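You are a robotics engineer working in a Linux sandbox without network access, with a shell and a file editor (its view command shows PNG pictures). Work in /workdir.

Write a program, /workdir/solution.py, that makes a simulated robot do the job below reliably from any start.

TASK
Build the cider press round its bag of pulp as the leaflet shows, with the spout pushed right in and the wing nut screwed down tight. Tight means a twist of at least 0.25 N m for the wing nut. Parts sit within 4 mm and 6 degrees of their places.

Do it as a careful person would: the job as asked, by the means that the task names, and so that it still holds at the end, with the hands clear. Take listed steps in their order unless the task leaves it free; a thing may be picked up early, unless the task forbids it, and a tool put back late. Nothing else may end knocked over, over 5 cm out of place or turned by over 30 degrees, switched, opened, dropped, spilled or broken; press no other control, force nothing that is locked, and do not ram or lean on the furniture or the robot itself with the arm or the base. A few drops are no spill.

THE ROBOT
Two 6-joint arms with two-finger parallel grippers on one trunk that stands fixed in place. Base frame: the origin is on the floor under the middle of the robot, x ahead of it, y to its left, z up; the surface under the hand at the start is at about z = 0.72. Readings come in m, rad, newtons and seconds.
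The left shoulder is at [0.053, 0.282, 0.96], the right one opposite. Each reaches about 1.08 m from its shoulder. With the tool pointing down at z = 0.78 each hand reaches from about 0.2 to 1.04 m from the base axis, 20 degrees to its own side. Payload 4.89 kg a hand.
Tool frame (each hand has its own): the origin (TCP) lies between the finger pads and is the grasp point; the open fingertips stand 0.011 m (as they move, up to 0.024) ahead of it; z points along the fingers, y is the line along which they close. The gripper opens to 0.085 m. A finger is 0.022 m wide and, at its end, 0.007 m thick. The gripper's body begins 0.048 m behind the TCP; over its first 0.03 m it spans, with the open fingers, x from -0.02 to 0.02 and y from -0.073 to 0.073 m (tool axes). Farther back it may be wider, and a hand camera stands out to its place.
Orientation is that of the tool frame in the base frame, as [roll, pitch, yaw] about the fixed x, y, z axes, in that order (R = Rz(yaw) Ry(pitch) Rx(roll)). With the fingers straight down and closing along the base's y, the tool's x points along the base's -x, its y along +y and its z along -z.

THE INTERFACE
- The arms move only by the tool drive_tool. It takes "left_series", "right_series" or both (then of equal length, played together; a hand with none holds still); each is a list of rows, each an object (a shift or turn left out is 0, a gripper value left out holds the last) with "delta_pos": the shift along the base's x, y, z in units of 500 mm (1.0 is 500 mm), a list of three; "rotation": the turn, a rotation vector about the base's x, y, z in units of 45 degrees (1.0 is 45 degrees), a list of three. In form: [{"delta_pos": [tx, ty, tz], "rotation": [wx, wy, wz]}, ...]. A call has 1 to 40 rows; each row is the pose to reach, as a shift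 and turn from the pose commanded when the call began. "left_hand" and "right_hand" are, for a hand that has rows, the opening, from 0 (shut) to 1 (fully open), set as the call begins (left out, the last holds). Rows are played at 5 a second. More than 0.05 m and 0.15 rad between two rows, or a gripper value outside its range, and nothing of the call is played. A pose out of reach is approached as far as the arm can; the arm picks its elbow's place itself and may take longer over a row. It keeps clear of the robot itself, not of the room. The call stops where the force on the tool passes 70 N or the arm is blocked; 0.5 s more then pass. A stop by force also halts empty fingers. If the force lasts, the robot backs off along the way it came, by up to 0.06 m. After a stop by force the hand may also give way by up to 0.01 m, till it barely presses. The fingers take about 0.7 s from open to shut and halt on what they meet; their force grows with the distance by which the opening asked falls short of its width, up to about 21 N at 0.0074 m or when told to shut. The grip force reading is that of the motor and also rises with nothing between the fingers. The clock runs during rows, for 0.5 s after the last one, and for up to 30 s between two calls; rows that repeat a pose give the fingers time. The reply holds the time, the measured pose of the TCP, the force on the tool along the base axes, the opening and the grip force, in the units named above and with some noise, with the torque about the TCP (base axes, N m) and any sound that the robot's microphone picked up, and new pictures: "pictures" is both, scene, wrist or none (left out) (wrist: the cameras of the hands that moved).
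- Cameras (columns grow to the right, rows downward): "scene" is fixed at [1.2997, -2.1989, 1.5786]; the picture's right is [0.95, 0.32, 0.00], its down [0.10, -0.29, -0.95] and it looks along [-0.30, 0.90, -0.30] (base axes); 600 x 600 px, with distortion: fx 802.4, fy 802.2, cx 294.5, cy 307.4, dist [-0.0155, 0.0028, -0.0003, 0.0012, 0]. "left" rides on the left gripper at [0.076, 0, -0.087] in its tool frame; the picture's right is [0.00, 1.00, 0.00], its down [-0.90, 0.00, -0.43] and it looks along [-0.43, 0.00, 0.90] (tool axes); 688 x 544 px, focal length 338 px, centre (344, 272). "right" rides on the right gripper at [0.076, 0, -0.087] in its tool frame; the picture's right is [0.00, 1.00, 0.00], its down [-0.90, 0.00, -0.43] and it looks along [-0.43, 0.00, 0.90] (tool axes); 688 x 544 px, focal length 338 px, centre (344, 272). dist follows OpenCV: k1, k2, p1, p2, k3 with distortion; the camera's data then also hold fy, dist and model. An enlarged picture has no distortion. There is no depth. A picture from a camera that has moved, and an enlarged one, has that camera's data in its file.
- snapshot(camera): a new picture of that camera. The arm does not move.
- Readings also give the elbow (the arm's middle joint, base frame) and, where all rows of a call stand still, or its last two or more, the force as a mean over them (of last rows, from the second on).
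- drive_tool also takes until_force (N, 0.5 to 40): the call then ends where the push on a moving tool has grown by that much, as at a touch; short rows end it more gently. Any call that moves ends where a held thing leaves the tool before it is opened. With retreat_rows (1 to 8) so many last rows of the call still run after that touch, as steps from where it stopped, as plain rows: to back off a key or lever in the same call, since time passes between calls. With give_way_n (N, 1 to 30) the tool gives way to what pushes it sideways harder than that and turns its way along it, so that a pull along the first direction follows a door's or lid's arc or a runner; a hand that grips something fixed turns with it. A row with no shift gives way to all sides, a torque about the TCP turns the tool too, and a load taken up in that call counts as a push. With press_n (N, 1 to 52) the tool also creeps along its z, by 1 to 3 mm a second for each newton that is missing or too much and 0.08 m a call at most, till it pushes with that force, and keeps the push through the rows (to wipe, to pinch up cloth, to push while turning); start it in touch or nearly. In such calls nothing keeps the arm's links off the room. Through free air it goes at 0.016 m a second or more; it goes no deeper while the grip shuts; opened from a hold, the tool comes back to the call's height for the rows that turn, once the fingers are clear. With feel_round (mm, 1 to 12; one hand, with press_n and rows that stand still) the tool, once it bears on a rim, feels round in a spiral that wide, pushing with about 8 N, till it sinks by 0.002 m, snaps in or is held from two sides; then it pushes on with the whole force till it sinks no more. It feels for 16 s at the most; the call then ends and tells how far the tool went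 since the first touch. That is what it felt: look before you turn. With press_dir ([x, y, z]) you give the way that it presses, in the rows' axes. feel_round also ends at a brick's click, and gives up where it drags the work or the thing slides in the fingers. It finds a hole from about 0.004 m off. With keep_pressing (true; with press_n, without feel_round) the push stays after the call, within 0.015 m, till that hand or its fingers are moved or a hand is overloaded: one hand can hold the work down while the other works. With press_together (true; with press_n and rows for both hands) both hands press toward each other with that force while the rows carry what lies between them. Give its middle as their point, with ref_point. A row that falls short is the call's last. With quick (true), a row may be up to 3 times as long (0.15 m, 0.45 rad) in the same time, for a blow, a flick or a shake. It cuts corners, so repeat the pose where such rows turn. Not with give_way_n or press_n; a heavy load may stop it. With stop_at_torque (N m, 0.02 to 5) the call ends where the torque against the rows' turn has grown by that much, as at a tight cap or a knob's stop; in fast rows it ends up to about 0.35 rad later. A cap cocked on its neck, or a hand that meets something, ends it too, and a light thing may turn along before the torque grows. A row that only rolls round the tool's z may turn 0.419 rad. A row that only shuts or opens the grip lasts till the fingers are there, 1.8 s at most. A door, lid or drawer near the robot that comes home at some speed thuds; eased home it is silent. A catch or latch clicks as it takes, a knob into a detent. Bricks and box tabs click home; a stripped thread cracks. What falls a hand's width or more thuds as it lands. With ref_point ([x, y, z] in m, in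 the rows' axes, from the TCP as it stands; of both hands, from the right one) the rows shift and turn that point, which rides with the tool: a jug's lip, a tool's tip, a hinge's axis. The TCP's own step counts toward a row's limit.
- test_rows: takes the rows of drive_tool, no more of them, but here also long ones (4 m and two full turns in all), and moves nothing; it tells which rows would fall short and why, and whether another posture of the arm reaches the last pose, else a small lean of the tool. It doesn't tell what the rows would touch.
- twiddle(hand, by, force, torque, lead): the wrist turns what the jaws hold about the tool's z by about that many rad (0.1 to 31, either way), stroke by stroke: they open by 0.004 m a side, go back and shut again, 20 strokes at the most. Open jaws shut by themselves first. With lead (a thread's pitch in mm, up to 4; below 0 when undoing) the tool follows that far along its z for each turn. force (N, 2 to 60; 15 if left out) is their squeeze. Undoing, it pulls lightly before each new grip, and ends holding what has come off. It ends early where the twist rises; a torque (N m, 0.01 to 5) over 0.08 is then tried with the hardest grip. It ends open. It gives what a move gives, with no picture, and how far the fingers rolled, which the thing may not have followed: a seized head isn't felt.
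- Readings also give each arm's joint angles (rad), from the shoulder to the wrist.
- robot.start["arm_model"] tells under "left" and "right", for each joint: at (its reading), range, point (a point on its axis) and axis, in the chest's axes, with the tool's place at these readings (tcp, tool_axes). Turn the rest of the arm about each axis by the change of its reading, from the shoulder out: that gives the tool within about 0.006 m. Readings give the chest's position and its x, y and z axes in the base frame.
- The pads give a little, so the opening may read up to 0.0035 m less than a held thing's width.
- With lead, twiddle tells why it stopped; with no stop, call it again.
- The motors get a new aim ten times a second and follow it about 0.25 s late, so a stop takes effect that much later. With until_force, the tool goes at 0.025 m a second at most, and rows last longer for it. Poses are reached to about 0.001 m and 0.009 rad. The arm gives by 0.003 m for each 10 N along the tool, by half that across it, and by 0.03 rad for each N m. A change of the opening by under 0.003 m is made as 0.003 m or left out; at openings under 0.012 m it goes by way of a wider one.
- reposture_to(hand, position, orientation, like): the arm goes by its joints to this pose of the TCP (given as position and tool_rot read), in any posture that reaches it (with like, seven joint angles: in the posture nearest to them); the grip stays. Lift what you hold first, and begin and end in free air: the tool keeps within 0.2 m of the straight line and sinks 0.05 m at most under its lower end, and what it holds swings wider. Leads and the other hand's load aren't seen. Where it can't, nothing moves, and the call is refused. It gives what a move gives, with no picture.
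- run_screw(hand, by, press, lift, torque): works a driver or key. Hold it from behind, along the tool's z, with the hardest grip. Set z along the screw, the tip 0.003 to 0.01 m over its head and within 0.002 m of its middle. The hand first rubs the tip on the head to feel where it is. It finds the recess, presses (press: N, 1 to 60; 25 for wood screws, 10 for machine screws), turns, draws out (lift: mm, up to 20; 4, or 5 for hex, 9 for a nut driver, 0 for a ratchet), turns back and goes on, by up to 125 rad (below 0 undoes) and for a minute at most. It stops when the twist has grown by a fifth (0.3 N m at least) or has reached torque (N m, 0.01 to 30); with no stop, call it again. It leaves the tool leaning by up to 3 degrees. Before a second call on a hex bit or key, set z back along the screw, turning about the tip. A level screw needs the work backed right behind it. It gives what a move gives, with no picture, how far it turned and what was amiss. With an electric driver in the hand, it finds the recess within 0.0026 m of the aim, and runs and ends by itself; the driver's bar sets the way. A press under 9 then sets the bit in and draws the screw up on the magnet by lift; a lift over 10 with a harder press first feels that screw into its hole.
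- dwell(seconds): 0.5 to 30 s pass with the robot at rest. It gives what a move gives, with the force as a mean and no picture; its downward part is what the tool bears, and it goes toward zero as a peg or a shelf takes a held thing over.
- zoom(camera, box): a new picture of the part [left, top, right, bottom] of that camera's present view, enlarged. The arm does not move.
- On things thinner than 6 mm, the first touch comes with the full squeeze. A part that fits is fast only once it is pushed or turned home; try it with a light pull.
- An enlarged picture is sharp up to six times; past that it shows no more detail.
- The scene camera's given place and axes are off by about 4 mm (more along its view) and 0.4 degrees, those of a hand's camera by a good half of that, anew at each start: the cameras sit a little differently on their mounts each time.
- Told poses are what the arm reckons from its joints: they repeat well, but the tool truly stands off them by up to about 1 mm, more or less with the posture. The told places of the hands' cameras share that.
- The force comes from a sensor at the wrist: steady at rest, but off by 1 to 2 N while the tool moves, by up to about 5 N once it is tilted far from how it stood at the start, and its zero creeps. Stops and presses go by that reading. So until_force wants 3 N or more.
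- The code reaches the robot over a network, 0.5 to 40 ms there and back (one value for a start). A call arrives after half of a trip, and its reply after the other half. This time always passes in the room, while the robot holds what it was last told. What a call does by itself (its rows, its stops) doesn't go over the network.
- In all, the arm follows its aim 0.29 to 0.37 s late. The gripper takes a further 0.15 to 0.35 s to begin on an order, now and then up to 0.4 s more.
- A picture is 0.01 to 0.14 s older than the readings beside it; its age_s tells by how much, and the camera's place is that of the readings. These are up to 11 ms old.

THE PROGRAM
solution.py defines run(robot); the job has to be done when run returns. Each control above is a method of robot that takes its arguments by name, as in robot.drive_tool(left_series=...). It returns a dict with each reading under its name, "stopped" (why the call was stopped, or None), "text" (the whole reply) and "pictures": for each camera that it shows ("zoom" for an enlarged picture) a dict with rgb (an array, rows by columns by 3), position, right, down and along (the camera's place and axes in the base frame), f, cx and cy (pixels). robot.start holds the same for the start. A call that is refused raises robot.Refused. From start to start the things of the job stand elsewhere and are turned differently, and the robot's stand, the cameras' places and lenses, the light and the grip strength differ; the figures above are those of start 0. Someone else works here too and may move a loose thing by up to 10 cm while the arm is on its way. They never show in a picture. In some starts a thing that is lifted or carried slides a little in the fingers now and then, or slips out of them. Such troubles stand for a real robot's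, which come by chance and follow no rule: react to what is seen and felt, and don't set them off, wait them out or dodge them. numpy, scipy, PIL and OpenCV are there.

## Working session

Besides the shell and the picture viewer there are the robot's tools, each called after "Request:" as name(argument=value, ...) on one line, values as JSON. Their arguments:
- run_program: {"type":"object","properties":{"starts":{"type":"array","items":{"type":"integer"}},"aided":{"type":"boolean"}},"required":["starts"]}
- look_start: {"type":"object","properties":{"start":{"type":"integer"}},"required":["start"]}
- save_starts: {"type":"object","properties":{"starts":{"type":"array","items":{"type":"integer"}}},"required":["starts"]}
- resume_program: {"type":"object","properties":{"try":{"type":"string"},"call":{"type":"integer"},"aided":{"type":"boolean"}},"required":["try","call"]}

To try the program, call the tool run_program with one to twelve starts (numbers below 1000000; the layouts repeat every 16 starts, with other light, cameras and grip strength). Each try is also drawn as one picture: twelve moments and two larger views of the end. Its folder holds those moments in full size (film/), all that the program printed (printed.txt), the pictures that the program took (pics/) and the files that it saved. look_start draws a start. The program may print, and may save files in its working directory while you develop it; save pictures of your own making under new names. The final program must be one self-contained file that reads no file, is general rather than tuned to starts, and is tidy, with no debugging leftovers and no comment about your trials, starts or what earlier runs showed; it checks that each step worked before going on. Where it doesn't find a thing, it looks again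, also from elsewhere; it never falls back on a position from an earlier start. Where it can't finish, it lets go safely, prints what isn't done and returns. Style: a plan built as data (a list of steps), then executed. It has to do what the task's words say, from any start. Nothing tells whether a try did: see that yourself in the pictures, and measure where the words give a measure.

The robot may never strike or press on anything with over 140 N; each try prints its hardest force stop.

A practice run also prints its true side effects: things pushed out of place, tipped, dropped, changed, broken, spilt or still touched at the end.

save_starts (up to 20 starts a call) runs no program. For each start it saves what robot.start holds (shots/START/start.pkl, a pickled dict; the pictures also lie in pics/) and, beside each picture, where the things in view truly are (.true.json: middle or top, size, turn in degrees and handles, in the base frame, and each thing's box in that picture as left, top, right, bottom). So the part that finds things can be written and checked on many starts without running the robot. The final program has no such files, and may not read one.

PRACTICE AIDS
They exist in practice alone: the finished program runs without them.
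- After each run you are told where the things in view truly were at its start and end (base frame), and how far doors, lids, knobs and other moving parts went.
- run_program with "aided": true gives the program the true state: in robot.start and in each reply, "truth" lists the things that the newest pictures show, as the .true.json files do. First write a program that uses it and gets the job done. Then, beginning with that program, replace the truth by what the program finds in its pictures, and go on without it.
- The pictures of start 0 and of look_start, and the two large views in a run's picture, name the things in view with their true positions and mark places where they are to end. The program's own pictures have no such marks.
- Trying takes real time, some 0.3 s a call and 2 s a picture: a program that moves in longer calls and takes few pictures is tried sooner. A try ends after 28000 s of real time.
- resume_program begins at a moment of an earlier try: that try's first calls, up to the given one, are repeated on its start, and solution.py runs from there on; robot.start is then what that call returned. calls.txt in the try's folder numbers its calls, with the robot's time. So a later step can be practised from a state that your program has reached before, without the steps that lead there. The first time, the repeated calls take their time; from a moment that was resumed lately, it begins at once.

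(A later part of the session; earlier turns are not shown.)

```bash
cd /workdir && cat src/40_hand.py src/45_kinds.py
```

```text
# ---------------------------------------------------------------------------------------------
# An arm with its gripper and camera
# ---------------------------------------------------------------------------------------------

FULL_OPENING = 0.085
ROLL_LIMIT = 2.92
MOST_ROWS = 40
JOINTS = [0, 1, 3, 4, 5, 6]


def fingertip(width):
    """How far the fingertips stand ahead of the tool centre point at this opening."""
    return np.sqrt(0.057 ** 2 - (width / 2 - 0.0052) ** 2) - 0.0325


def gripper_balls(width):
    """The gripper as balls (x, y, z, radius) in the tool frame."""
    tip, side = fingertip(width), width / 2
    finger = [(0.006, side + 0.0045, tip - 0.005, 0.005), (0.005, side + 0.007, tip - 0.015, 0.007),
              (0.004, side + 0.007, tip - 0.028, 0.008), (0.005, side + 0.018, tip - 0.049, 0.014),
              (0.002, 0.040 + side / 2.2, -0.047, 0.013), (0.002, 0.054 + side / 8, -0.068 - side / 3, 0.013)]
    balls = [(x * a, y * b, z, radius) for x, y, z, radius in finger for a in (-1, 1) for b in (-1, 1)]
    return np.array(balls + [(0, 0, -0.068, 0.021), (0, 0, -0.12, 0.04), (0, 0, -0.17, 0.042), (0, 0, -0.23, 0.05),
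                             (-0.045, 0, -0.10, 0.025), (0.08, 0, -0.10, 0.021)])


def moved_balls(pose, balls):
    centres = apply(pose, balls[:, :3]).reshape(-1, 3)
    return np.c_[centres, np.resize(balls[:, 3], len(centres))]


class Hand:
    """One arm: what it can reach, how it moves and what its camera sees."""

    def __init__(self, robot, side):
        self.robot, self.side, self.reading = robot, side, robot.start
        model = robot.start['arm_model'][side]
        self.chest = pose_of(np.transpose(robot.start['chest axes']), robot.start['chest position'])
        self.zero, self.limits, self.pivots, self.axes = (np.array(model[key])[JOINTS]
                                                          for key in ('at', 'range', 'point', 'axis'))
        self.axes /= norm(self.axes, axis=1, keepdims=True)
        self.zero_tool = pose_of(Rotation.from_matrix(np.transpose(model['tool_axes'])).as_matrix(), model['tcp'])
        self.base = apply(self.chest, self.pivots)[0]
        self.home = shift(self.base[0] + 0.32, self.base[1] * 1.3, NOMINAL_TABLE + 0.48) @ DOWN
        self.parked = self.body(self.home)
        self.aim = self.tool
        self.tint = table_tint(robot.start['pictures'][side]['rgb'])
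        self.mount = inv(self.tool) @ Picture(robot.start['pictures'][side], self.tint).told
        self.correction = np.eye(4)
        self.load = self.gripped = None

    @property
    def tool(self):
        rotation = Rotation.from_euler('xyz', self.reading[self.side + '_tool_rot'])
        return pose_of(rotation.as_matrix(), self.reading[self.side + '_position'])

    @property
    def width(self):
        return self.reading[self.side + '_width']

    @property
    def force(self):
        return np.array(self.reading.get(self.side + '_mean force', self.reading[self.side + '_ft_force']))

    @property
    def moment(self):
        return np.array(self.reading[self.side + '_moment'])

    def holds(self):
        """Whether the fingers stand at the width of the load."""
        return max(0.0015, self.load.kind.width - 0.004) < self.width < self.load.kind.width + 0.004

    def chain(self, angles):
        """The tool's pose, and a point and the axis of each joint, at these joint angles."""
        pose, pivots, axes = self.chest, [], []
        rotations = Rotation.from_rotvec(self.axes * (angles - self.zero)[:, None]).as_matrix()
        for pivot, axis, rotation in zip(self.pivots, self.axes, rotations):
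            pivots.append(pose[:3, :3] @ pivot + pose[:3, 3])
            axes.append(pose[:3, :3] @ axis)
            pose = pose @ pose_of(rotation, pivot - rotation @ pivot)
        return pose @ self.zero_tool, np.array(pivots), np.array(axes)

    def bearing(self, pose):
        return np.arctan2(*(pose[:2, 3] - self.base[:2])[::-1])

    def solve(self, target):
        """Joint angles for the tool pose in the arm's present posture, or None."""
        start, angles = self.chest @ self.zero_tool, self.zero.copy()
        swing = self.bearing(target) - self.bearing(start)
        angles[0] += swing * self.axes[0, 2]
        angles[5] += wrapped(heading(target) - heading(start) - swing) * self.axes[5, 2]
        for _ in range(25):
            tool, pivots, axes = self.chain(angles)
            error = difference(target, tool)
            if norm(error) < 1e-4:
                angles[5] = wrapped(angles[5])
                return angles
            jacobian = np.c_[np.cross(axes, tool[:3, 3] - pivots), axes].T
            step = np.linalg.solve(jacobian.T @ jacobian + 1e-5 * np.eye(6), jacobian.T @ error)
            angles += step * min(1, 0.4 / abs(step).max())
            angles[:5] = np.clip(angles[:5], *self.limits[:5].T)
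        return None

    def ease(self, *targets):
        """The least margin, in radians, to a straight elbow or a joint's limit at these tool poses."""
        least = np.inf
        for target in targets:
            angles = self.solve(target)
            if angles is None:
                return -1.0
            least = min(least, angles[2] - 0.25, 2.6 - angles[2], ROLL_LIMIT - abs(angles[5]),
                        abs(np.sin(angles[4])) - 0.25)
        return least

    def roll(self, target):
        """The wrist's angle at that tool pose, anticlockwise as seen from above."""
        return self.solve(target)[5] * self.axes[5, 2]

    def links(self, target, upper_arm=0.06):
        """The arm as balls, with the tool at target."""
        pivots = self.chain(self.solve(target))[1]
        elbow = pivots[2] + (pivots[4] - pivots[3])
        links = [(pivots[1], elbow, upper_arm), (elbow, pivots[2], 0.06), (pivots[2], pivots[3], 0.05),
                 (pivots[3], pivots[4], 0.055), (pivots[4], pivots[5], 0.055)]
        return np.vstack([np.c_[np.linspace(start, end, 10), np.full(10, radius)] for start, end, radius in links])

    def body(self, target):
        return np.vstack([self.links(target), moved_balls(target, gripper_balls(0.03))])

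    def raised(self, pose, height):
        """The pose at that height or above, drawn in towards the shoulder as far as the reach demands."""
        pose = shift(z=max(0.0, height - pose[2, 3])) @ pose
        inward = turn(z=self.bearing(pose))[:3, 0] * -0.015
        nearer = (shift(*(inward * count)) @ pose for count in range(15))
        return next((option for option in nearer if self.ease(option) > 0), pose)

    def way(self, start, end, step=0.04, turn_step=0.13):
        """Poses along the straight way from start to end, turning the way round that the wrist allows."""
        first, last = self.solve(start), self.solve(end)
        yaw = 0.0 if first is None or last is None else (last - first)[[0, 5]] @ self.axes[[0, 5], 2]
        rest = difference(turn(z=-yaw) @ end, start)[3:]
        offset = end[:3, 3] - start[:3, 3]
        count = int(max(norm(offset) / step, norm(rest + (0, 0, yaw)) / turn_step)) + 1
        return [pose_of((turn(z=yaw * share) @ turn(*(rest * share)) @ start)[:3, :3], start[:3, 3] + offset * share)
                for share in np.arange(1, count + 1) / count]

    def path(self, targets, step=0.04):
        poses = [self.aim]
        for target in targets:
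            poses += self.way(poses[-1], target, step)
        return poses

    def play(self, poses, width=None, **options):
        """Drive through the poses; returns why the arm stopped short, or None."""
        if width is not None:
            options[self.side + '_hand'] = min(1.0, width / FULL_OPENING)
        while poses:
            steps = np.array([difference(pose, self.aim) for pose in poses[:MOST_ROWS]])
            count = int(np.argmax(np.append(norm(steps[:, 3:], axis=1) > 2.9, True)))
            rows = [{'delta_pos': (step[:3] / 0.5).tolist(), 'rotation': (step[3:] / (np.pi / 4)).tolist()}
                    for step in steps[:count]]
            self.reading = self.robot.drive_tool(**{self.side + '_series': rows}, **options)
            trace(self, options)  #DEV
            stopped = self.reading['stopped']
            if stopped:
                self.aim = self.reached([self.aim] + poses[:count]) if "row's line" in stopped else self.tool
                if self.load is not None and 'left the tool' in stopped:
                    self.rest()
                    raise Setback(f'the {self.load.kind.name} slipped from the {self.side} hand')
                return stopped
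            self.aim, poses = poses[count - 1], poses[count:]
        return None

    def reached(self, poses):
        """The place on the line through the poses that is nearest to the tool."""
        line = [displaced(start, share * difference(end, start))
                for start, end in zip(poses, poses[1:]) for share in np.linspace(0, 1, 11)]
        return min(line, key=lambda pose: norm(pose[:3, 3] - self.tool[:3, 3]))

    def move(self, *targets, width=None, step=0.04):
        """Move through free air along straight lines."""
        poses = self.path(targets, step)
        stopped = self.play(poses[1:] + poses[-1:], width)
        if stopped or norm(self.tool[:3, 3] - targets[-1][:3, 3]) > 0.01:
            self.aim = self.tool
            raise Setback(f'the {self.side} hand did not get where it was sent ({stopped})')
        if norm(poses[-1][:3, 3] - poses[-2][:3, 3]) > 0.004:
            self.aim = self.tool

    def touch(self, target, force, step=0.002):
        """Creep towards target; returns whether a push of that force ended the move."""
        step = max(step, norm(target[:3, 3] - self.aim[:3, 3]) / (MOST_ROWS - 1))
        return self.play(self.way(self.aim, target, step, 0.02), until_force=force) is not None

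    def rest(self, width=None):
        """Stand still, setting the opening if one is given."""
        self.play([self.aim] * (3 if width is None else 1), width)

    def look(self, points=None):
        """A picture from this hand, enlarged to the points if any are given."""
        if points is None:
            data = self.robot.snapshot(camera=self.side)['pictures'][self.side]
        else:
            whole = self.robot.start['pictures'][self.side]
            size = np.array(whole['rgb'].shape[1::-1])
            local = apply(inv(self.tool @ self.mount @ self.correction), points)
            pixels = (whole['cx'], whole['cy']) + whole['f'] * local[:, :2] / np.maximum(local[:, 2:], 0.02)
            half = size * np.clip(((np.ptp(pixels, axis=0) + 24) / size).max(), 1 / 5, 1) / 2
            middle = np.clip((pixels.min(0) + pixels.max(0)) / 2, half, size - half)
            box = np.round([middle - half, middle + half]).astype(int).ravel().tolist()
            data = self.robot.zoom(camera=self.side, box=box)['pictures']['zoom']
        return Picture(data, self.tint, self.correction)


# ---------------------------------------------------------------------------------------------
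# How each kind of thing is seen and held
# ---------------------------------------------------------------------------------------------

PAD = 0.008
ANY_TURN = np.arange(24) * np.pi / 12
TILTS = (0.0, 0.25, -0.25, 0.5, -0.5)


@dataclass(eq=False)
class Kind:
    name: str
    shape: Shape                # all that is fitted
    outer: Shape                # what a search looks for
    marks: Optional[Shape]      # what shows the turn of a round thing
    columns: np.ndarray         # its bulk as upright cylinders: x, y, top, radius
    turns: Sequence             # the turns that leave it the same
    width: float = 0.0          # between the fingers on it
    opening: float = 0.0        # between the fingers on their way to it
    grips: Sequence = ()        # tool poses in its frame, the best first
    held: Optional[Shape] = None    # what shows of it in the fingers, if not its shape
    sag: float = 0.003          # how far it may tip against the fingers
    solid: Optional[Shape] = None   # what shows of it when it lies anyhow
    reversible: bool = False    # whether it is the same upside down

    @property
    def radius(self):
        return (norm(self.columns[:, :2], axis=1) + self.columns[:, 3]).max()

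    @property
    def height(self):
        return self.shape.outline[:, 2].max()

    @property
    def middle(self):
        return np.array([0, 0, self.height / 2])

    @property
    def size(self):
        return norm(self.solid.outline[:, :3] - self.middle, axis=1).max()


def grip_at(x, height, width, yaw=0.0, tilt=0.0):
    """The tool's pose in a part's frame, with the lowest corner of the fingertips at that height."""
    pad_height = height + PAD * np.cos(tilt) + 0.011 * abs(np.sin(tilt))
    return shift(x, 0, pad_height) @ turn(z=yaw) @ turn(y=tilt) @ DOWN @ shift(z=PAD - fingertip(width))


def ring_kind(name, shape, columns, width, tips, tilts=TILTS, **more):
    return Kind(name, shape, shape, None, np.array(columns), ANY_TURN, width, width + 0.016,
                [grip_at(0, tips, width, tilt=tilt) for tilt in tilts], **more)


THE_PAN = Kind('pan', PAN, RIM, PAN._replace(outline=SOCKET),
               np.array([(0, 0, RIM_HEIGHT, RIM_RADIUS), (0, 0, BAG_HEIGHT, 0.066), (0, 0, SPINDLE_HEIGHT, 0.008),
                         *grid([0.121, 0.134], [-0.0105, 0.0, 0.0105], [RIM_HEIGHT], [0.007])]), [0.0],
               SOCKET_WIDTH, 0.052, [grip_at(0.131, RIM_HEIGHT - 0.014, SOCKET_WIDTH, yaw) for yaw in (0, np.pi)])
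THE_LEAFLET = Kind('leaflet', LEAFLET, LEAFLET, None,
                   np.vstack([grid([-0.613 * top], span(0.2, 0.025), [top + 0.015], [0.02])
                              for top in np.arange(0.02, 0.26, 0.028)]), [0.0])
A_RACK = Kind('rack', RACK, RACK, None, grid([-0.027, 0.027], span(0.093, 0.031), [RACK_HEIGHT], [0.024]),
              [0.0, np.pi])
A_STAVE = Kind('stave', STAVE_TOP, STAVE_TOP, None, grid([0], [-0.0085, 0, 0.0085], [STAVE_LENGTH], [0.0055]),
               [0.0, np.pi], STAVE_THICKNESS, 0.030,
               [grip_at(0, STAVE_LENGTH - 0.018, STAVE_THICKNESS, np.pi / 2)], HELD_STAVE,
               solid=SOLID_STAVE, reversible=True)
THE_SPOUT = Kind('spout', SPOUT, SPOUT, None, grid([-0.021, 0, 0.021], [0], [SPOUT_HEIGHT], [0.013]),
                 [0.0], SPOUT_WIDTH, 0.038,
                 [grip_at(-0.0095, 0.0025, SPOUT_WIDTH, yaw, tilt) for tilt in TILTS[:3] for yaw in (0, np.pi)],
                 solid=SOLID_SPOUT)
THE_HOOP = Kind('hoop', HOOP, BAND, TABS,
                np.vstack([np.c_[dots(0.079, HOOP_HEIGHT, 40), np.full(40, 0.008)],
                           grid([-TAB_RADIUS, TAB_RADIUS], [-0.01, 0, 0.01], [TAB_TOP], [0.004])]),
                [0.0, np.pi], 0.004, 0.024,
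                [grip_at(TAB_RADIUS, HOOP_HEIGHT + 0.002, 0.004, yaw) for yaw in (np.pi / 2, -np.pi / 2)],
                sag=0.05, solid=SOLID_HOOP)
THE_PLATE = ring_kind('plate', PLATE, [(0, 0, 0.014, 0.0667), (0, 0, PLATE_HEIGHT, 0.023)], 0.046, 0.017,
                      (0.55, -0.55), solid=SOLID_PLATE)
THE_BLOCK = ring_kind('block', BLOCK, [(0, 0, BLOCK_HEIGHT, 0.027)], 0.054, 0.007, solid=SOLID_BLOCK, reversible=True)
THE_WASHER = ring_kind('washer', WASHER, [(0, 0, WASHER_HEIGHT, 0.021)], 0.042, 0.003,
                       solid=SOLID_WASHER, reversible=True)
THE_NUT = Kind('wing nut', NUT, HUB, WINGS,
               np.array([(0, 0, NUT_HEIGHT, 0.018), *grid(span(0.04, 0.01), [0], [0.036], [0.006])]),
               [0.0, np.pi], 0.036, 0.05,
               [grip_at(0, 0.005, 0.036, yaw, tilt) for tilt in TILTS for yaw in (0.0, 0.35, -0.35, 0.7, -0.7)],
               solid=SOLID_NUT)
LOOSE_PARTS = (THE_HOOP, THE_PLATE, THE_NUT, THE_BLOCK, THE_WASHER, THE_SPOUT)


class Thing:
    """A thing on the table, in a hand (its pose in the tool's frame) or built in (in the pan's frame)."""

    def __init__(self, kind, pose):
        self.kind, self.pose, self.tries = kind, pose, []

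    def outline(self, frame=np.eye(4)):
        return apply(frame @ self.pose, self.kind.shape.outline[:, :3])

    def underside(self, frames):
        """The middles and the radius of level discs that cover it from below, in each of the frames."""
        if self.kind.shape.solid:
            return apply(frames @ self.pose, self.kind.columns[:, :3]).reshape(-1, 3), 0.002
        return (frames @ self.pose)[:, :3, 3], self.kind.radius


def shows_socket(picture, pan):
    return picture.support(THE_PAN.marks, pan, 0.0015) > 0.5


def settled(picture, kind, guess, doubt, find_turn=False):
    """The pose of an upright thing that is within doubt of the guess."""
    pose = guess
    for half in (doubt, doubt / 4) if doubt > 0.008 else (doubt,):
        step = max(half / 6, 0.001)
        if kind.marks is None and len(kind.turns) <= 2:
            pose = picture.best(kind.shape, nearby(pose, half, step, 0.12, 0.03), step)
        else:
            pose = picture.best(kind.outer, nearby(pose, half, step), step)
    if find_turn and kind.marks is not None:
        turned = picture.best(kind.marks, turned_copies(picture.fit(kind.outer, pose), 0.02), 0.0015)
        turned = picture.fit(kind.shape, turned, reaches=(0.002, 0.0012, 0.0008))
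        return turned if kind is not THE_PAN or shows_socket(picture, turned) else picture.fit(kind.outer, pose)
    if find_turn and len(kind.turns) == 1:
        ends = [picture.fit(kind.shape, pose @ turn(z=angle)) for angle in (0, np.pi)]
        pose = picture.best(kind.shape, np.array(ends), 0.0005)
    return picture.fit(kind.shape, pose, reaches=(0.002, 0.0012, 0.0008))


def slid_stave(picture, pads, pose):
    """The pose of a held stave, from the edges that cross a line along its middle in the picture."""
    eye = (inv(pads) @ picture.camera)[:3, 3] * (1, 0, 1)
    rays = np.arange(0.0, 1.0, 0.002)
    middle = eye + 0.2 * np.c_[-np.sin(rays), 0 * rays, np.cos(rays)]
    pixels = picture.project(apply(pads, middle[:, None] + grid([0], span(0.003, 0.0005), [0])))
    profile = np.sqrt(picture.sampled(pixels).mean(1))
    change = np.roll(profile, -2, 0) - np.roll(profile, 2, 0)
    edge = norm(change - median_filter(change, (15, 1)), axis=1) * picture.shows(pixels[:, 0], 10)
    slides = grid(span(0.008, 0.0004), [0], span(0.012, 0.0008), [0], span(0.3, 0.005), [0])
    corners = apply(twist(slides), apply(inv(pads) @ pose, STAVE_CORNERS)) - eye
    angles = np.arctan2(-corners[..., 0], corners[..., 2])
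    # The narrow side, between the first two corners, has no edge across it.
    crossed = np.interp(angles[:, :2] + (0.01, -0.01), rays, np.cumsum(np.maximum(edge - 1, 0)))
    merit = (np.interp(angles, rays, edge / (edge + 1)) @ (1.5, 1, 1, 1) - np.minimum(np.diff(crossed)[:, 0], 1)
             - 0.12 * np.log1p(norm(slides / (0.001, 1, 0.001, 1, 0.008, 1), axis=1) ** 2))
    return pads @ twist(slides[merit.argmax()]) @ inv(pads) @ pose


def in_fingers(picture, kind, tool, gripped):
    """The pose of a held thing, which may have slid or tipped since it was gripped, and how well that fits."""
    shape, pads = kind.held or kind.shape, tool @ shift(z=fingertip(kind.width) - PAD)
    freedom = np.array([0.001, 0.0005, 0.001, kind.sag, 0.02, 0.01])
    reaches = (0.004, 0.002, 0.001) if kind is THE_HOOP else (0.0015, 0.001, 0.0005)
    if kind is A_STAVE:
        pose = slid_stave(picture, pads, tool @ gripped)
        pose = picture.fit(shape, pose, freedom * (0.01, 1, 0.01, 1, 0.01, 0.1), reaches[1:], pads, 0.0005)
        log('fingers', kind.name, picture.support(shape, pose, 0.0006), 0.0, *[six(inv(pads) @ pose @ inv(tool @ gripped) @ pads)] * 2)  #DEV
        return pose, picture.support(shape, pose, 0.0006)
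    slid = kept = picture.fit(shape, tool @ gripped, freedom, reaches, pads, 0.0005)
    for reach, step, tip, tip_step in ((0.015, 0.0015, 0.6, 0.04), (0.0025, 0.0005, 0.04, 0.01)):
        slides = twist(grid(span(reach, step), [0], span(reach, step), [0], span(tip, tip_step), [0]))
        slid = picture.best(shape, pads @ slides @ inv(pads) @ slid, step)
    slid = picture.fit(shape, slid, freedom * (3, 1, 3, 1, 3, 1), reaches, pads, 0.0003)
    fits = picture.support(shape, kept, 0.0003), picture.support(shape, slid, 0.0003)
    log('fingers', kind.name, *fits, *[six(inv(pads) @ pose @ inv(tool @ gripped) @ pads) for pose in (kept, slid)])  #DEV
    return (slid, fits[1]) if fits[1] > 1.15 * fits[0] else (kept, fits[0])


def likeness(picture, kind, pose):
    """From 0 to 1, how well the picture bears out a loose thing at that pose."""
    if kind is THE_PAN:
        return picture.support(RIM, pose, 0.002) * shows_socket(picture, pose)
    return picture.support(kind.outer, pose, 0.0006) * picture.colour_match(kind.outer, pose, True)
```

```bash
cd /workdir && cat src/50_bench.py src/30_vision.py
```

```text
# ---------------------------------------------------------------------------------------------
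# The table: where things are, and how the hands get about over them
# ---------------------------------------------------------------------------------------------

LOOKOUTS = [(0.58, -0.33), (0.58, 0.2), (0.42, -0.25), (0.66, -0.1), (0.42, 0.15), (0.7, -0.55), (0.7, 0.4)]
WORK_AREA = np.arange(0.28, 1.04, 0.004), np.arange(-0.84, 0.64, 0.004)
LEAFLET_LOOKOUTS = [(0.45, -0.3), (0.53, -0.38), (0.45, 0.3), (0.53, 0.38)]
ARM_SPACING = 0.065
# How far the middle of a way may be shifted ahead and to the arm's own side.
DETOURS = [(0.0, 0.0), (0.08, 0.08), (0.12, 0.0), (0.0, 0.12), (-0.08, 0.08), (-0.1, 0.0)]
# Turn about the upright from the arm's bearing, lean towards the shoulder and lean to the side.
CALIBRATION_VIEWS = [(-2.1, 0.1, 0.0), (-1.0, 0.35, 0.25), (0.1, -0.1, -0.15), (1.2, 0.35, -0.25), (2.2, 0.1, 0.15)]


class Bench:
    """What is known of the things on the table, and safe ways between them."""

    def __init__(self, robot):
        self.robot = robot
        self.hands = [Hand(robot, side) for side in ('left', 'right')]
        self.table = NOMINAL_TABLE
        self.things, self.built, self.fallen, self.fumbles = [], [], [], []
        self.ground = self.last_seen = None

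    def known(self, kind):
        return [thing for thing in self.things if thing.kind is kind]

    def missing(self, kind):
        """Whether a part of that kind is neither on the table, nor in a hand, nor built in."""
        present = self.things + self.built + [hand.load for hand in self.hands if hand.load is not None]
        return sum(thing.kind is kind for thing in present) < (POCKET_COUNT if kind is A_STAVE else 1)

    @property
    def pan(self):
        return self.known(THE_PAN)[0]

    def other(self, hand):
        return self.hands[hand is self.hands[0]]

    def nearest_hand(self, place):
        return min(self.hands, key=lambda hand: (hand.load is not None, norm(hand.base[:2] - place[:2])))

    def columns(self, ignore=()):
        columns = [moved_balls(thing.pose, thing.kind.columns)
                   for thing in self.things + self.fallen if thing not in ignore]
        columns += [moved_balls(self.pan.pose @ thing.pose, thing.kind.columns)
                    for thing in self.built if thing not in ignore]
        return np.vstack([np.empty((0, 4))] + columns)

    def gaps(self, points, radius=0.0, ignore=()):
        """How far level discs of that radius round the points are from the nearest thing."""
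        columns = self.columns(ignore)
        across = cdist(points[:, :2], columns[:, :2]) - columns[:, 3] - radius
        return np.hypot(np.maximum(across, 0), np.maximum(points[:, 2:] - columns[:, 2], 0)).min(1, initial=1.0)

    def room(self, tools, width, load=None, ignore=()):
        """The least gap between the things and a gripper, with its load, at these tool poses."""
        tools = np.array(tools)
        balls = moved_balls(tools, gripper_balls(width))
        room = (self.gaps(balls[:, :3], ignore=ignore) - balls[:, 3]).min()
        if load is not None:
            room = min(room, self.gaps(*load.underside(tools), ignore).min())
        return room

    def arm_room(self, hand, tools):
        """The least gap between the arm's links and the things or the table, at these tool poses."""
        # The upper arm has to work close to the leaflet, so it gets no margin beyond the leaflet's own.
        balls = np.vstack([hand.links(tool, upper_arm=0.02) for tool in tools])
        return (np.minimum(self.gaps(balls[:, :3]), balls[:, 2] - self.table) - balls[:, 3]).min()

    @staticmethod
    def apart(first, second):
        """The gap between two bodies given as balls."""
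        return (cdist(first[:, :3], second[:, :3]) - first[:, 3:] - second[:, 3]).min()

    def route(self, hand, target, width=None):
        """The corners of a free way up, over and down to the target, as high as the reach allows, or None."""
        opening = hand.width if width is None else max(width, hand.width)
        needed = min(0.012, self.room([hand.aim, target], opening, hand.load) - 0.002)
        needed_by_arm = min(0.0, self.arm_room(hand, [hand.aim, target]) - 0.005)
        hanging = 0.03 if hand.load is None else max(0.03, target[2, 3] - hand.load.outline(target)[:, 2].min(),
                                                     hand.load.pose[2, 3])
        bystander = self.other(hand).body(self.other(hand).aim)
        spacing = min(ARM_SPACING, self.apart(hand.body(hand.aim), bystander)) - 0.01
        heights = self.table + hanging + np.arange(SPINDLE_HEIGHT + 0.04, 0.0, -0.03)
        for turned, (ahead, outward), height in product((0.5, 0.0, 0.99), DETOURS, heights):
            corners = [hand.raised(hand.aim, height), hand.raised(target, height), target]
            if (turned, ahead, outward) != (0.5, 0.0, 0.0):
                across = hand.way(*corners[:2])
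                middle = across[len(across) // 2][:3, 3] + (ahead, outward * np.sign(hand.base[1]), 0)
                corners.insert(1, pose_of(across[int(len(across) * turned)][:3, :3], middle))
            poses = hand.path(corners, 0.015)
            if (self.room(poses, opening, hand.load) > needed and hand.ease(*poses[1::3]) > -0.1
                    and self.arm_room(hand, poses[1::3]) > needed_by_arm
                    and all(self.apart(hand.body(pose), bystander) > spacing for pose in poses[1::3])):
                return corners
        return None

    def travel(self, hand, target, width=None, alone=True):
        """Take the hand to the target; alone parks the other hand first."""
        other = self.other(hand)
        if alone and norm(other.aim[:3, 3] - other.home[:3, 3]) > 0.02:
            if self.route(other, other.home) is None:
                self.travel(hand, hand.home, alone=False)
            self.travel(other, other.home, alone=False)
        corners = self.route(hand, target, width)
        if corners is None:
            raise Setback(f'there is no free way for the {hand.side} hand')
        hand.move(*corners, width=width)

    def park(self):
        inner = min(self.hands, key=lambda hand: hand.aim[0, 3])
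        self.travel(inner, inner.home)

    def find_leaflet(self):
        """Find the leaflet, so that the hands can keep off it."""
        for x, y in LEAFLET_LOOKOUTS:
            hand, side = self.nearest_hand(np.array([x, y])), np.sign(y)
            self.travel(hand, shift(x, y, self.table + 0.55) @ turn(z=side * np.pi / 2) @ DOWN, FULL_OPENING)
            picture = hand.look()
            poses = nearby(shift(x, y + side * 0.22, self.table), 0.28, 0.008, 0.2, 0.04)
            likely = poses[np.argsort(-picture.scores(LEAFLET, poses, 0.005))[:60:4]]
            pose = max((picture.fit(LEAFLET, guess, reaches=(0.008, 0.004, 0.002)) for guess in likely),
                       key=lambda pose: picture.support(LEAFLET, pose, 0.003))
            log('leaflet', picture.support(LEAFLET, pose, 0.003), six(pose))  #DEV
            mark(picture, LEAFLET, pose, 'leaflet')  #DEV
            if picture.support(LEAFLET, pose, 0.003) > 0.6:
                return self.things.append(Thing(THE_LEAFLET, pose))
        raise Setback('the leaflet could not be found')

    def survey(self, *kinds):
        """Find things of these kinds afresh, from one lookout after another."""
        old = [thing for thing in self.things if thing.kind in kinds]
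        wanted = list(kinds) + [A_RACK] * (A_RACK in kinds)
        for x, y in LOOKOUTS:
            hand = self.nearest_hand(np.array([x, y]))
            lookout = hand.raised(shift(x, y, self.table) @ DOWN, self.table + 0.5)
            if norm(lookout[:2, 3] - (x, y)) > 0.15:
                continue
            self.travel(hand, lookout, None if hand.load else FULL_OPENING)
            picture = hand.look()
            for kind in list(wanted):
                thing = self.spot(hand, picture, kind, old)
                if thing is not None:
                    self.things = [kept for kept in self.things if kept.kind is not kind or kept not in old]
                    self.things.append(thing)
                    wanted.remove(kind)
            if not wanted:
                return
        raise Setback('the ' + ' and the '.join(kind.name for kind in wanted) + ' could not be found')

    def spot(self, hand, picture, kind, ignore):
        """Search the picture for a thing of that kind, and confirm it in an enlarged picture."""
        places = grid(*WORK_AREA, [self.table])
        places = places[picture.shows(picture.project(places), 10)]
        turn_step = None if kind.marks is not None or len(kind.turns) > 2 else 0.007 / kind.radius
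        taken = [thing for thing in self.things if thing not in ignore]
        for thing in taken:
            for x, y, _, radius in moved_balls(thing.pose, thing.kind.columns):
                places = places[np.hypot(places[:, 0] - x, places[:, 1] - y) > radius + 0.008]
        for merit, guess in sorted(search(picture, kind.outer, places, turn_step), key=lambda found: -found[0]):
            thing = Thing(kind, guess)
            if merit < 0.3 or not picture.shows(picture.project(thing.outline())).all():
                continue
            close = hand.look(apply(guess, np.vstack([dots(kind.radius, 0.0), dots(kind.radius, kind.height)])))
            thing.pose = settled(close, kind, guess, 0.004, find_turn=True)
            log('spot', kind.name, hand.side, merit, likeness(close, kind, thing.pose), close.colour_match(kind.outer, thing.pose, True), close.support(kind.shape, thing.pose), six(thing.pose))  #DEV
            mark(close, kind.shape, thing.pose, kind.name)  #DEV
            if likeness(close, kind, thing.pose) > {THE_PAN: 0.33, A_RACK: 0.33, THE_SPOUT: 0.7}.get(kind, 0.45):
                return thing
        return None

    @staticmethod
    def viewpoint(hand, place, distance, yaw, lean_in, lean_aside):
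        """A tool pose that points at the place, leaning in further if the reach demands it, or None."""
        centre = shift(*place) @ turn(z=hand.bearing(shift(*place)))
        views = (centre @ turn(lean_aside, -lean_in - more) @ turn(z=yaw) @ DOWN
                 @ shift(-0.01, 0, -distance / np.cos(lean_in + more) ** 0.5) for more in np.arange(0, 0.6, 0.05))
        return next((view for view in views if hand.ease(view) > 0.1), None)

    def pan_view(self, hand, yaw=0.0, lean_in=0.1, lean_aside=0.0):
        """A tool pose from which the whole pan shows above the fingers."""
        return self.viewpoint(hand, self.pan.pose[:3, 3] + (0, 0, RIM_HEIGHT), 0.25, yaw, lean_in, lean_aside)

    def view_pan(self, hand):
        """Look at the pan from above, and search for it if it is not where it was."""
        for _ in range(3):
            self.travel(hand, self.pan_view(hand), None if hand.load else FULL_OPENING)
            picture = hand.look(apply(self.pan.pose, dots(0.17, RIM_HEIGHT, 16)))
            pose = settled(picture, THE_PAN, self.pan.pose, 0.02, find_turn=True)
            log('view pan', hand.side, picture.support(RIM, pose), six(pose, self.pan.pose))  #DEV
            mark(picture, PAN, pose, 'view')  #DEV
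            if picture.support(RIM, pose) > 0.3:
                self.pan.pose = pose
                return
            self.survey(THE_PAN)
        raise Setback('the pan cannot be made out')

    def calibrate(self, hand):
        """Find how the camera truly sits on the hand, from views of the pan at several turns and leans."""
        pictures, edges = [], []
        for view in (self.pan_view(hand, *angles) for angles in CALIBRATION_VIEWS):
            if view is None:
                continue
            self.travel(hand, view, FULL_OPENING)
            picture = hand.look(apply(self.pan.pose, dots(0.15, RIM_HEIGHT, 16)))
            offsets = grid(span(0.016, 0.002), span(0.016, 0.002), span(0.012, 0.004), [0], [0], [0])
            pose = picture.best(PAN, self.pan.pose @ twist(offsets), 0.0015)
            pose = picture.fit(RIM, pose, [0.01, 0.01, 0.004, 0.004, 0.004, 1e-5])
            pose = picture.best(PAN, turned_copies(pose, 0.01, 0.08), 0.001)
            pose = picture.fit(PAN, pose, [0.01, 0.01, 0.004, 0.006, 0.006, 0.1], (0.002, 0.001, 0.0007))
            log('cal view', hand.side, picture.support(RIM, pose), picture.support(PAN, pose), six(pose, self.pan.pose))  #DEV
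            if picture.support(RIM, pose) < 0.3:
                self.survey(THE_PAN)
                raise Setback('the pan is not where it was')
            pictures.append(picture)
            edges.append(picture.edges(PAN, pose, 0.0007))
        # The unknowns, in units of their likely sizes: the mount, the pan, and the arm's error at each view.
        sizes = np.array([[0.003] * 3 + [0.005] * 3, [0.02, 0.02, 0.001, 1e-4, 1e-4, 0.1]]
                         + [[0.0002] * 3 + [0.0005] * 3] * len(pictures))
        level = shift(z=self.table - self.pan.pose[2, 3]) @ self.pan.pose

        def errors(unknowns):
            mount, moved, *strays = twist(unknowns.reshape(-1, 6) * sizes)
            misfits = [picture.misfit(found, level @ moved, picture.told @ stray @ mount)
                       for picture, found, stray in zip(pictures, edges, strays)]
            return np.concatenate([softened(np.concatenate(misfits), 0.7), unknowns])

        unknowns = least_squares(errors, np.zeros(sizes.size), max_nfev=40).x.reshape(-1, 6)
        log('cal', hand.side, unknowns[:2] * sizes[:2] * 1000, 'strays', abs(unknowns[2:]).max(0))  #DEV
        if len(pictures) < 3 or abs(unknowns[2:]).max() > 10:
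            self.survey(THE_PAN)
            raise Setback(f'the views of the {hand.side} camera do not agree')
        hand.correction, moved = twist(unknowns[:2] * sizes[:2])
        self.table += moved[2, 3] / 2
        self.pan.pose = shift(*(level @ moved)[:2, 3], self.table) @ turn(z=heading(level @ moved))

    def count_staves(self):
        """Find the racks afresh, and the staves that stand in them."""
        self.survey(A_RACK)
        staves = []
        for rack in self.known(A_RACK):
            hand = self.nearest_hand(rack.pose[:3, 3])
            self.travel(hand, hand.raised(shift(*rack.pose[:3, 3]) @ DOWN, self.table + 0.33), FULL_OPENING)
            picture = hand.look(apply(rack.pose, grid([-0.06, 0.06], [-0.13, 0.13], [0.0, 0.13])))
            rack.pose = settled(picture, A_RACK, rack.pose, 0.024)
            options = []
            for pose in (rack.pose, rack.pose @ turn(z=np.pi)):
                slots = [picture.fit(STAVE_TOP, pose @ shift(x, y, RACK_FLOOR), reaches=(0.0015, 0.0008))
                         for x, y in RACK_SLOTS]
                log('slots', [round(float(picture.support(STAVE_TOP, slot)), 2) for slot in slots])  #DEV
                options.append((pose, [slot for slot in slots if picture.support(STAVE_TOP, slot) > 0.4]))
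            rack.pose, slots = max(options, key=lambda option: len(option[1]))
            mark(picture, STAVE_TOP, slots[0] if slots else rack.pose, 'staves')  #DEV
            staves += [Thing(A_STAVE, slot) for slot in slots]
        self.things = [thing for thing in self.things if thing.kind is not A_STAVE] + staves


# ---------------------------------------------------------------------------------------------
# Pictures
# ---------------------------------------------------------------------------------------------

DIRECTIONS = 12
ON_TABLE = np.array([0.01, 0.01, 1e-5, 1e-5, 1e-5, 0.3])


def table_tint(rgb):
    """The colour cast of a camera, from a picture that is mostly table."""
    pixels = rgb[:300:4, ::4].reshape(-1, 3).astype(float)
    pixels = pixels[(pixels.min(1) > 50) & (pixels.max(1) < 245)]
    tints = pixels / pixels.mean(1, keepdims=True)
    tint = np.median(tints[np.ptp(tints, axis=1) < 0.35], axis=0)
    for _ in range(5):
        offsets = norm(tints - tint, axis=1)
        tint = np.median(tints[offsets <= np.quantile(offsets, 0.4)], axis=0)
    return tint


class Sight:
    """Finds the poses of shapes, given ways to score them and to measure their misfit."""

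    def best(self, shape, poses, slack):
        return poses[self.scores(shape, poses, slack).argmax()]

    def fit(self, shape, guess, freedom=ON_TABLE, reaches=(0.003, 0.0015, 0.0008), frame=None, noise=0.0):
        """The pose that lays the outline on the edges; freedom is its likely error along frame's axes."""
        frame = guess if frame is None else frame
        local, step = inv(frame) @ guess, np.zeros(6)
        weight = max(1.0, noise * self.scale(guess))
        for reach in reaches:
            edges = self.edges(shape, frame @ twist(step * freedom) @ local, reach)
            softness = max(0.5, reach * self.scale(guess) / 4)

            def errors(trial):
                misfit = self.misfit(edges, frame @ twist(trial * freedom) @ local)
                return np.concatenate([softened(misfit, softness) / weight, softened(trial, 2)])

            step = least_squares(errors, step, max_nfev=15).x
        return frame @ twist(step * freedom) @ local


class Picture(Sight):
    """A picture with its camera, in which outlines can be scored and fitted."""

    def __init__(self, data, tint, correction=np.eye(4)):
        axes = Rotation.from_matrix(np.array([data['right'], data['down'], data['along']]).T)
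        self.told = pose_of(axes.as_matrix(), data['position'])
        self.camera = self.told @ correction
        self.focal, self.centre = data['f'], np.array([data['cx'], data['cy']]) - 0.5
        self.image = cv2.GaussianBlur((data['rgb'] / tint).astype(np.float32), (0, 0), 0.8)
        self.size = np.array(self.image.shape[1::-1])
        self.hsv = cv2.cvtColor(self.image, cv2.COLOR_RGB2HSV)
        self.masks, self.edge_maps = {}, {}
        self.call, self.tint = CALLS[0], tint  #DEV

    def project(self, points, camera=None):
        camera = self.camera if camera is None else camera
        local = np.tensordot(camera[:3, :3].T, np.moveaxis(points - camera[:3, 3], -1, 0), 1)
        return self.centre + np.moveaxis(local[:2] * (self.focal / np.maximum(local[2], 1e-3)), 0, -1)

    def shows(self, pixels, border=2):
        (columns, rows), (right, bottom) = np.moveaxis(pixels, -1, 0), self.size - 1 - border
        return (columns > border) & (columns < right) & (rows > border) & (rows < bottom)

    def scale(self, pose):
        """Pixels to a metre at the place of that pose."""
        return self.focal / max((pose[:3, 3] - self.camera[:3, 3]) @ self.camera[:3, 2], 0.05)

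    def lookup(self, layers, pixels, *layer):
        shown = self.shows(pixels)
        columns, rows = (np.moveaxis(pixels, -1, 0) + 0.5).astype(int) * shown
        return layers[(*layer, rows, columns)] * shown

    def sampled(self, pixels):
        return cv2.remap(self.image, np.ascontiguousarray(pixels, np.float32), None, cv2.INTER_LINEAR)

    def has_colour(self, colour, points):
        if colour not in self.masks:
            hue, saturation, value = cv2.split(self.hsv)
            hue = (hue + 60) % 360 - 60
            self.masks[colour] = ((hue >= colour[0]) & (hue <= colour[1]) & (saturation >= colour[2])
                                  & (saturation <= colour[3]) & (value > (70 if colour == GREY else 15)))
        return self.lookup(self.masks[colour], self.project(points))

    def edge_map(self, slack):
        """For each direction, how clearly an edge runs that way within slack pixels of each pixel."""
        if slack not in self.edge_maps:
            soft = cv2.GaussianBlur(np.sqrt(self.image) * 20, (0, 0), max(0.5, min(slack / 3, 1.5)))
            gx, gy = (cv2.Sobel(soft, cv2.CV_32F, *order, scale=1 / 8) for order in ((1, 0), (0, 1)))
            xx, yy, xy = (gx * gx).mean(2), (gy * gy).mean(2), (gx * gy).mean(2)
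            kernel = cv2.getStructuringElement(cv2.MORPH_ELLIPSE, (2 * slack + 1, 2 * slack + 1))
            layers = []
            for angle in np.arange(DIRECTIONS) * 2 * np.pi / DIRECTIONS:
                across = ((yy - xx) * np.cos(angle) - 2 * xy * np.sin(angle)) / (xx + yy + 9)
                layer = np.maximum(across, 0).astype(np.float32) ** 2
                layers.append(0.5 * cv2.dilate(layer, kernel) + 0.5 * np.sqrt(abs(cv2.blur(layer, kernel.shape))))
            self.edge_maps[slack] = np.array(layers)
        return self.edge_maps[slack]

    def facing(self, shape, poses):
        """Which points of the outline bound a face that is turned to the camera, at each pose."""
        eyes = (inv(poses) @ self.camera[:, 3])[..., :3]
        normals = np.cross(shape.outline[:, 6:9], shape.outline[:, 3:6])
        heights = eyes @ normals.T - (normals * shape.outline[:, :3]).sum(1)
        return (heights > 0.12 * norm(eyes, axis=-1, keepdims=True)) | (not shape.solid)

    def colour_match(self, shape, poses, loose):
        match = self.has_colour(shape.colour, apply(poses, shape.faces)).mean(-1)
        if loose and shape.around is not None:
            match *= 1 - self.has_colour(shape.colour, apply(poses, shape.around)).mean(-1)
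        return match

    def scores(self, shape, poses, slack, loose=False):
        """How well the shape's colour and edges match at each pose, give or take slack metres."""
        colour = self.colour_match(shape, poses, loose)
        scores = np.zeros(len(poses))
        likely = np.flatnonzero(colour >= max(0.25, 0.6 * colour.max()))
        if len(likely):
            edges = self.edge_map(int(np.clip(slack * self.scale(poses[likely[len(likely) // 2]]), 1, 8)))
            points, ahead = shape.outline[:, :3], shape.outline[:, :3] + 1e-3 * shape.outline[:, 6:9]
            for part in np.array_split(likely, 1 + len(likely) * len(points) // 400000):
                pixels = self.project(apply(poses[part], points))
                along = self.project(apply(poses[part], ahead)) - pixels
                layer = np.round(np.arctan2(along[..., 1], along[..., 0]) * DIRECTIONS / np.pi).astype(int)
                seen = self.facing(shape, poses[part]) + 1e-6
                clarity = np.average(self.lookup(edges, pixels, layer % DIRECTIONS), axis=1, weights=seen)
                scores[part] = clarity * (0.5 + 0.5 * colour[part])
        return scores

    def edges(self, shape, pose, reach):
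        """The outline's points that have an edge within reach metres, with its pixels and normals."""
        outline = placed(pose, shape.outline)
        points, inward = outline[:, :3], outline[:, 3:6]
        pixels = self.project(points)
        along = self.project(points + 1e-4 * outline[:, 6:9]) - pixels
        along /= norm(along, axis=1, keepdims=True) + 1e-12
        normals = along[:, ::-1] * (1, -1)
        normals *= np.sign(((self.project(points + 1e-4 * inward) - pixels) * normals).sum(1))[:, None]
        scale = self.scale(shift(*points.mean(0)))
        half = max(1.5, reach * scale)
        steps = span(half + 1, 0.5)
        samples = (pixels[:, None, None] + steps[:, None, None] * normals[:, None, None]
                   + span(2, 1.0)[:, None] * along[:, None, None]).reshape(len(points), -1, 2)
        profile = self.sampled(samples).reshape(len(points), len(steps), -1, 3).mean(2)
        change = profile[:, 2:] - profile[:, :-2]
        strength = np.where(outline[:, 9:] > 0, change.sum(2) / np.sqrt(3), norm(change, axis=2))
        before, here, after = strength[:, :-2], strength[:, 1:-1], strength[:, 2:]
        merit = np.sqrt(np.maximum(here, 0)) * (1 - 0.5 * (steps[2:-2] / half) ** 2)
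        merit *= (here >= before) & (here > after) & (here > 4)
        pick = np.arange(len(points)), merit.argmax(1)
        bend = np.minimum(before[pick] - 2 * here[pick] + after[pick], -1e-6)
        offsets = steps[2:-2][pick[1]] + 0.5 * np.clip(0.5 * (before[pick] - after[pick]) / bend, -1, 1)
        on_face = points + inward * (offsets / scale + max(0.001, 2 / scale))[:, None]
        good = (merit[pick] > 0) & self.shows(pixels, half + 2) & self.has_colour(shape.colour, on_face)
        good &= self.facing(shape, pose)
        return shape.outline[good, :3], (pixels + offsets[:, None] * normals)[good], normals[good]

    def misfit(self, edges, pose, camera=None):
        points, pixels, normals = edges
        return ((self.project(apply(pose, points), camera) - pixels) * normals).sum(1)

    def support(self, shape, pose, tolerance=0.0004):
        """The share of the outline that lies on edges of the picture."""
        errors = self.misfit(self.edges(shape, pose, 2 * tolerance), pose)
        return (abs(errors) < max(0.7, tolerance * self.scale(pose))).sum() / max(1, self.facing(shape, pose).sum())


class Views(Sight):
    """Pictures of one place from several sides; a thing may be hidden in some of them."""

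    def __init__(self, pictures):
        self.pictures = pictures

    def scale(self, pose):
        return np.mean([picture.scale(pose) for picture in self.pictures])

    def votes(self, colour, points):
        """In how many of the pictures each point has that colour."""
        return sum(picture.has_colour(colour, points).astype(int) for picture in self.pictures)

    def scores(self, shape, poses, slack):
        scores = np.sort([picture.scores(shape, poses, slack) for picture in self.pictures], axis=0)
        return (scores[-2] + scores.mean(0)) / 2

    def edges(self, shape, pose, reach):
        return [picture.edges(shape, pose, reach) for picture in self.pictures]

    def misfit(self, edges, pose):
        return np.concatenate([picture.misfit(found, pose) for picture, found in zip(self.pictures, edges)])

    def support(self, shape, pose, tolerance):
        shares = np.sort([picture.support(shape, pose, tolerance) for picture in self.pictures])
        return (shares[-2] + shares.mean()) / 2


def softened(errors, softness):
    """Errors whose squares grow only slowly past softness, so that stray edges count little."""
    return np.sign(errors) * softness * np.sqrt(np.log1p((errors / softness) ** 2))


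def turned_copies(pose, step, half=np.pi):
    return pose @ twist(grid([0], [0], [0], [0], [0], span(half, step)))


def nearby(pose, half, step, half_turn=0.0, turn_step=1.0):
    return pose @ twist(grid(span(half, step), span(half, step), [0], [0], [0], span(half_turn, turn_step)))


def search(picture, shape, places, turn_step=None, count=3):
    """The best few poses of a shape that stands upright at any of the places, each with its merit."""
    poses = twist(np.c_[places, np.zeros_like(places)])
    if turn_step:
        poses = poses[picture.has_colour(shape.colour, places + (0, 0, shape.faces[:, 2].mean()))]
        poses = (poses[:, None] @ turned_copies(np.eye(4), turn_step)).reshape(-1, 4, 4)
    if not len(poses):
        return []
    scores, found = picture.scores(shape, poses, 0.003, loose=True), []
    while len(found) < count and scores.max() > 0.2:
        best = poses[scores.argmax()]
        scores[norm(poses[:, :2, 3] - best[:2, 3], axis=1) < 0.04] = 0
        best = picture.best(shape, nearby(best, 0.004, 0.001, turn_step or 0.0, (turn_step or 4.0) / 4), 0.001)
        best = picture.fit(shape, best, reaches=(0.002, 0.001))
        found.append((picture.scores(shape, best[None], 0.001, loose=True)[0], best))
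    return found
```

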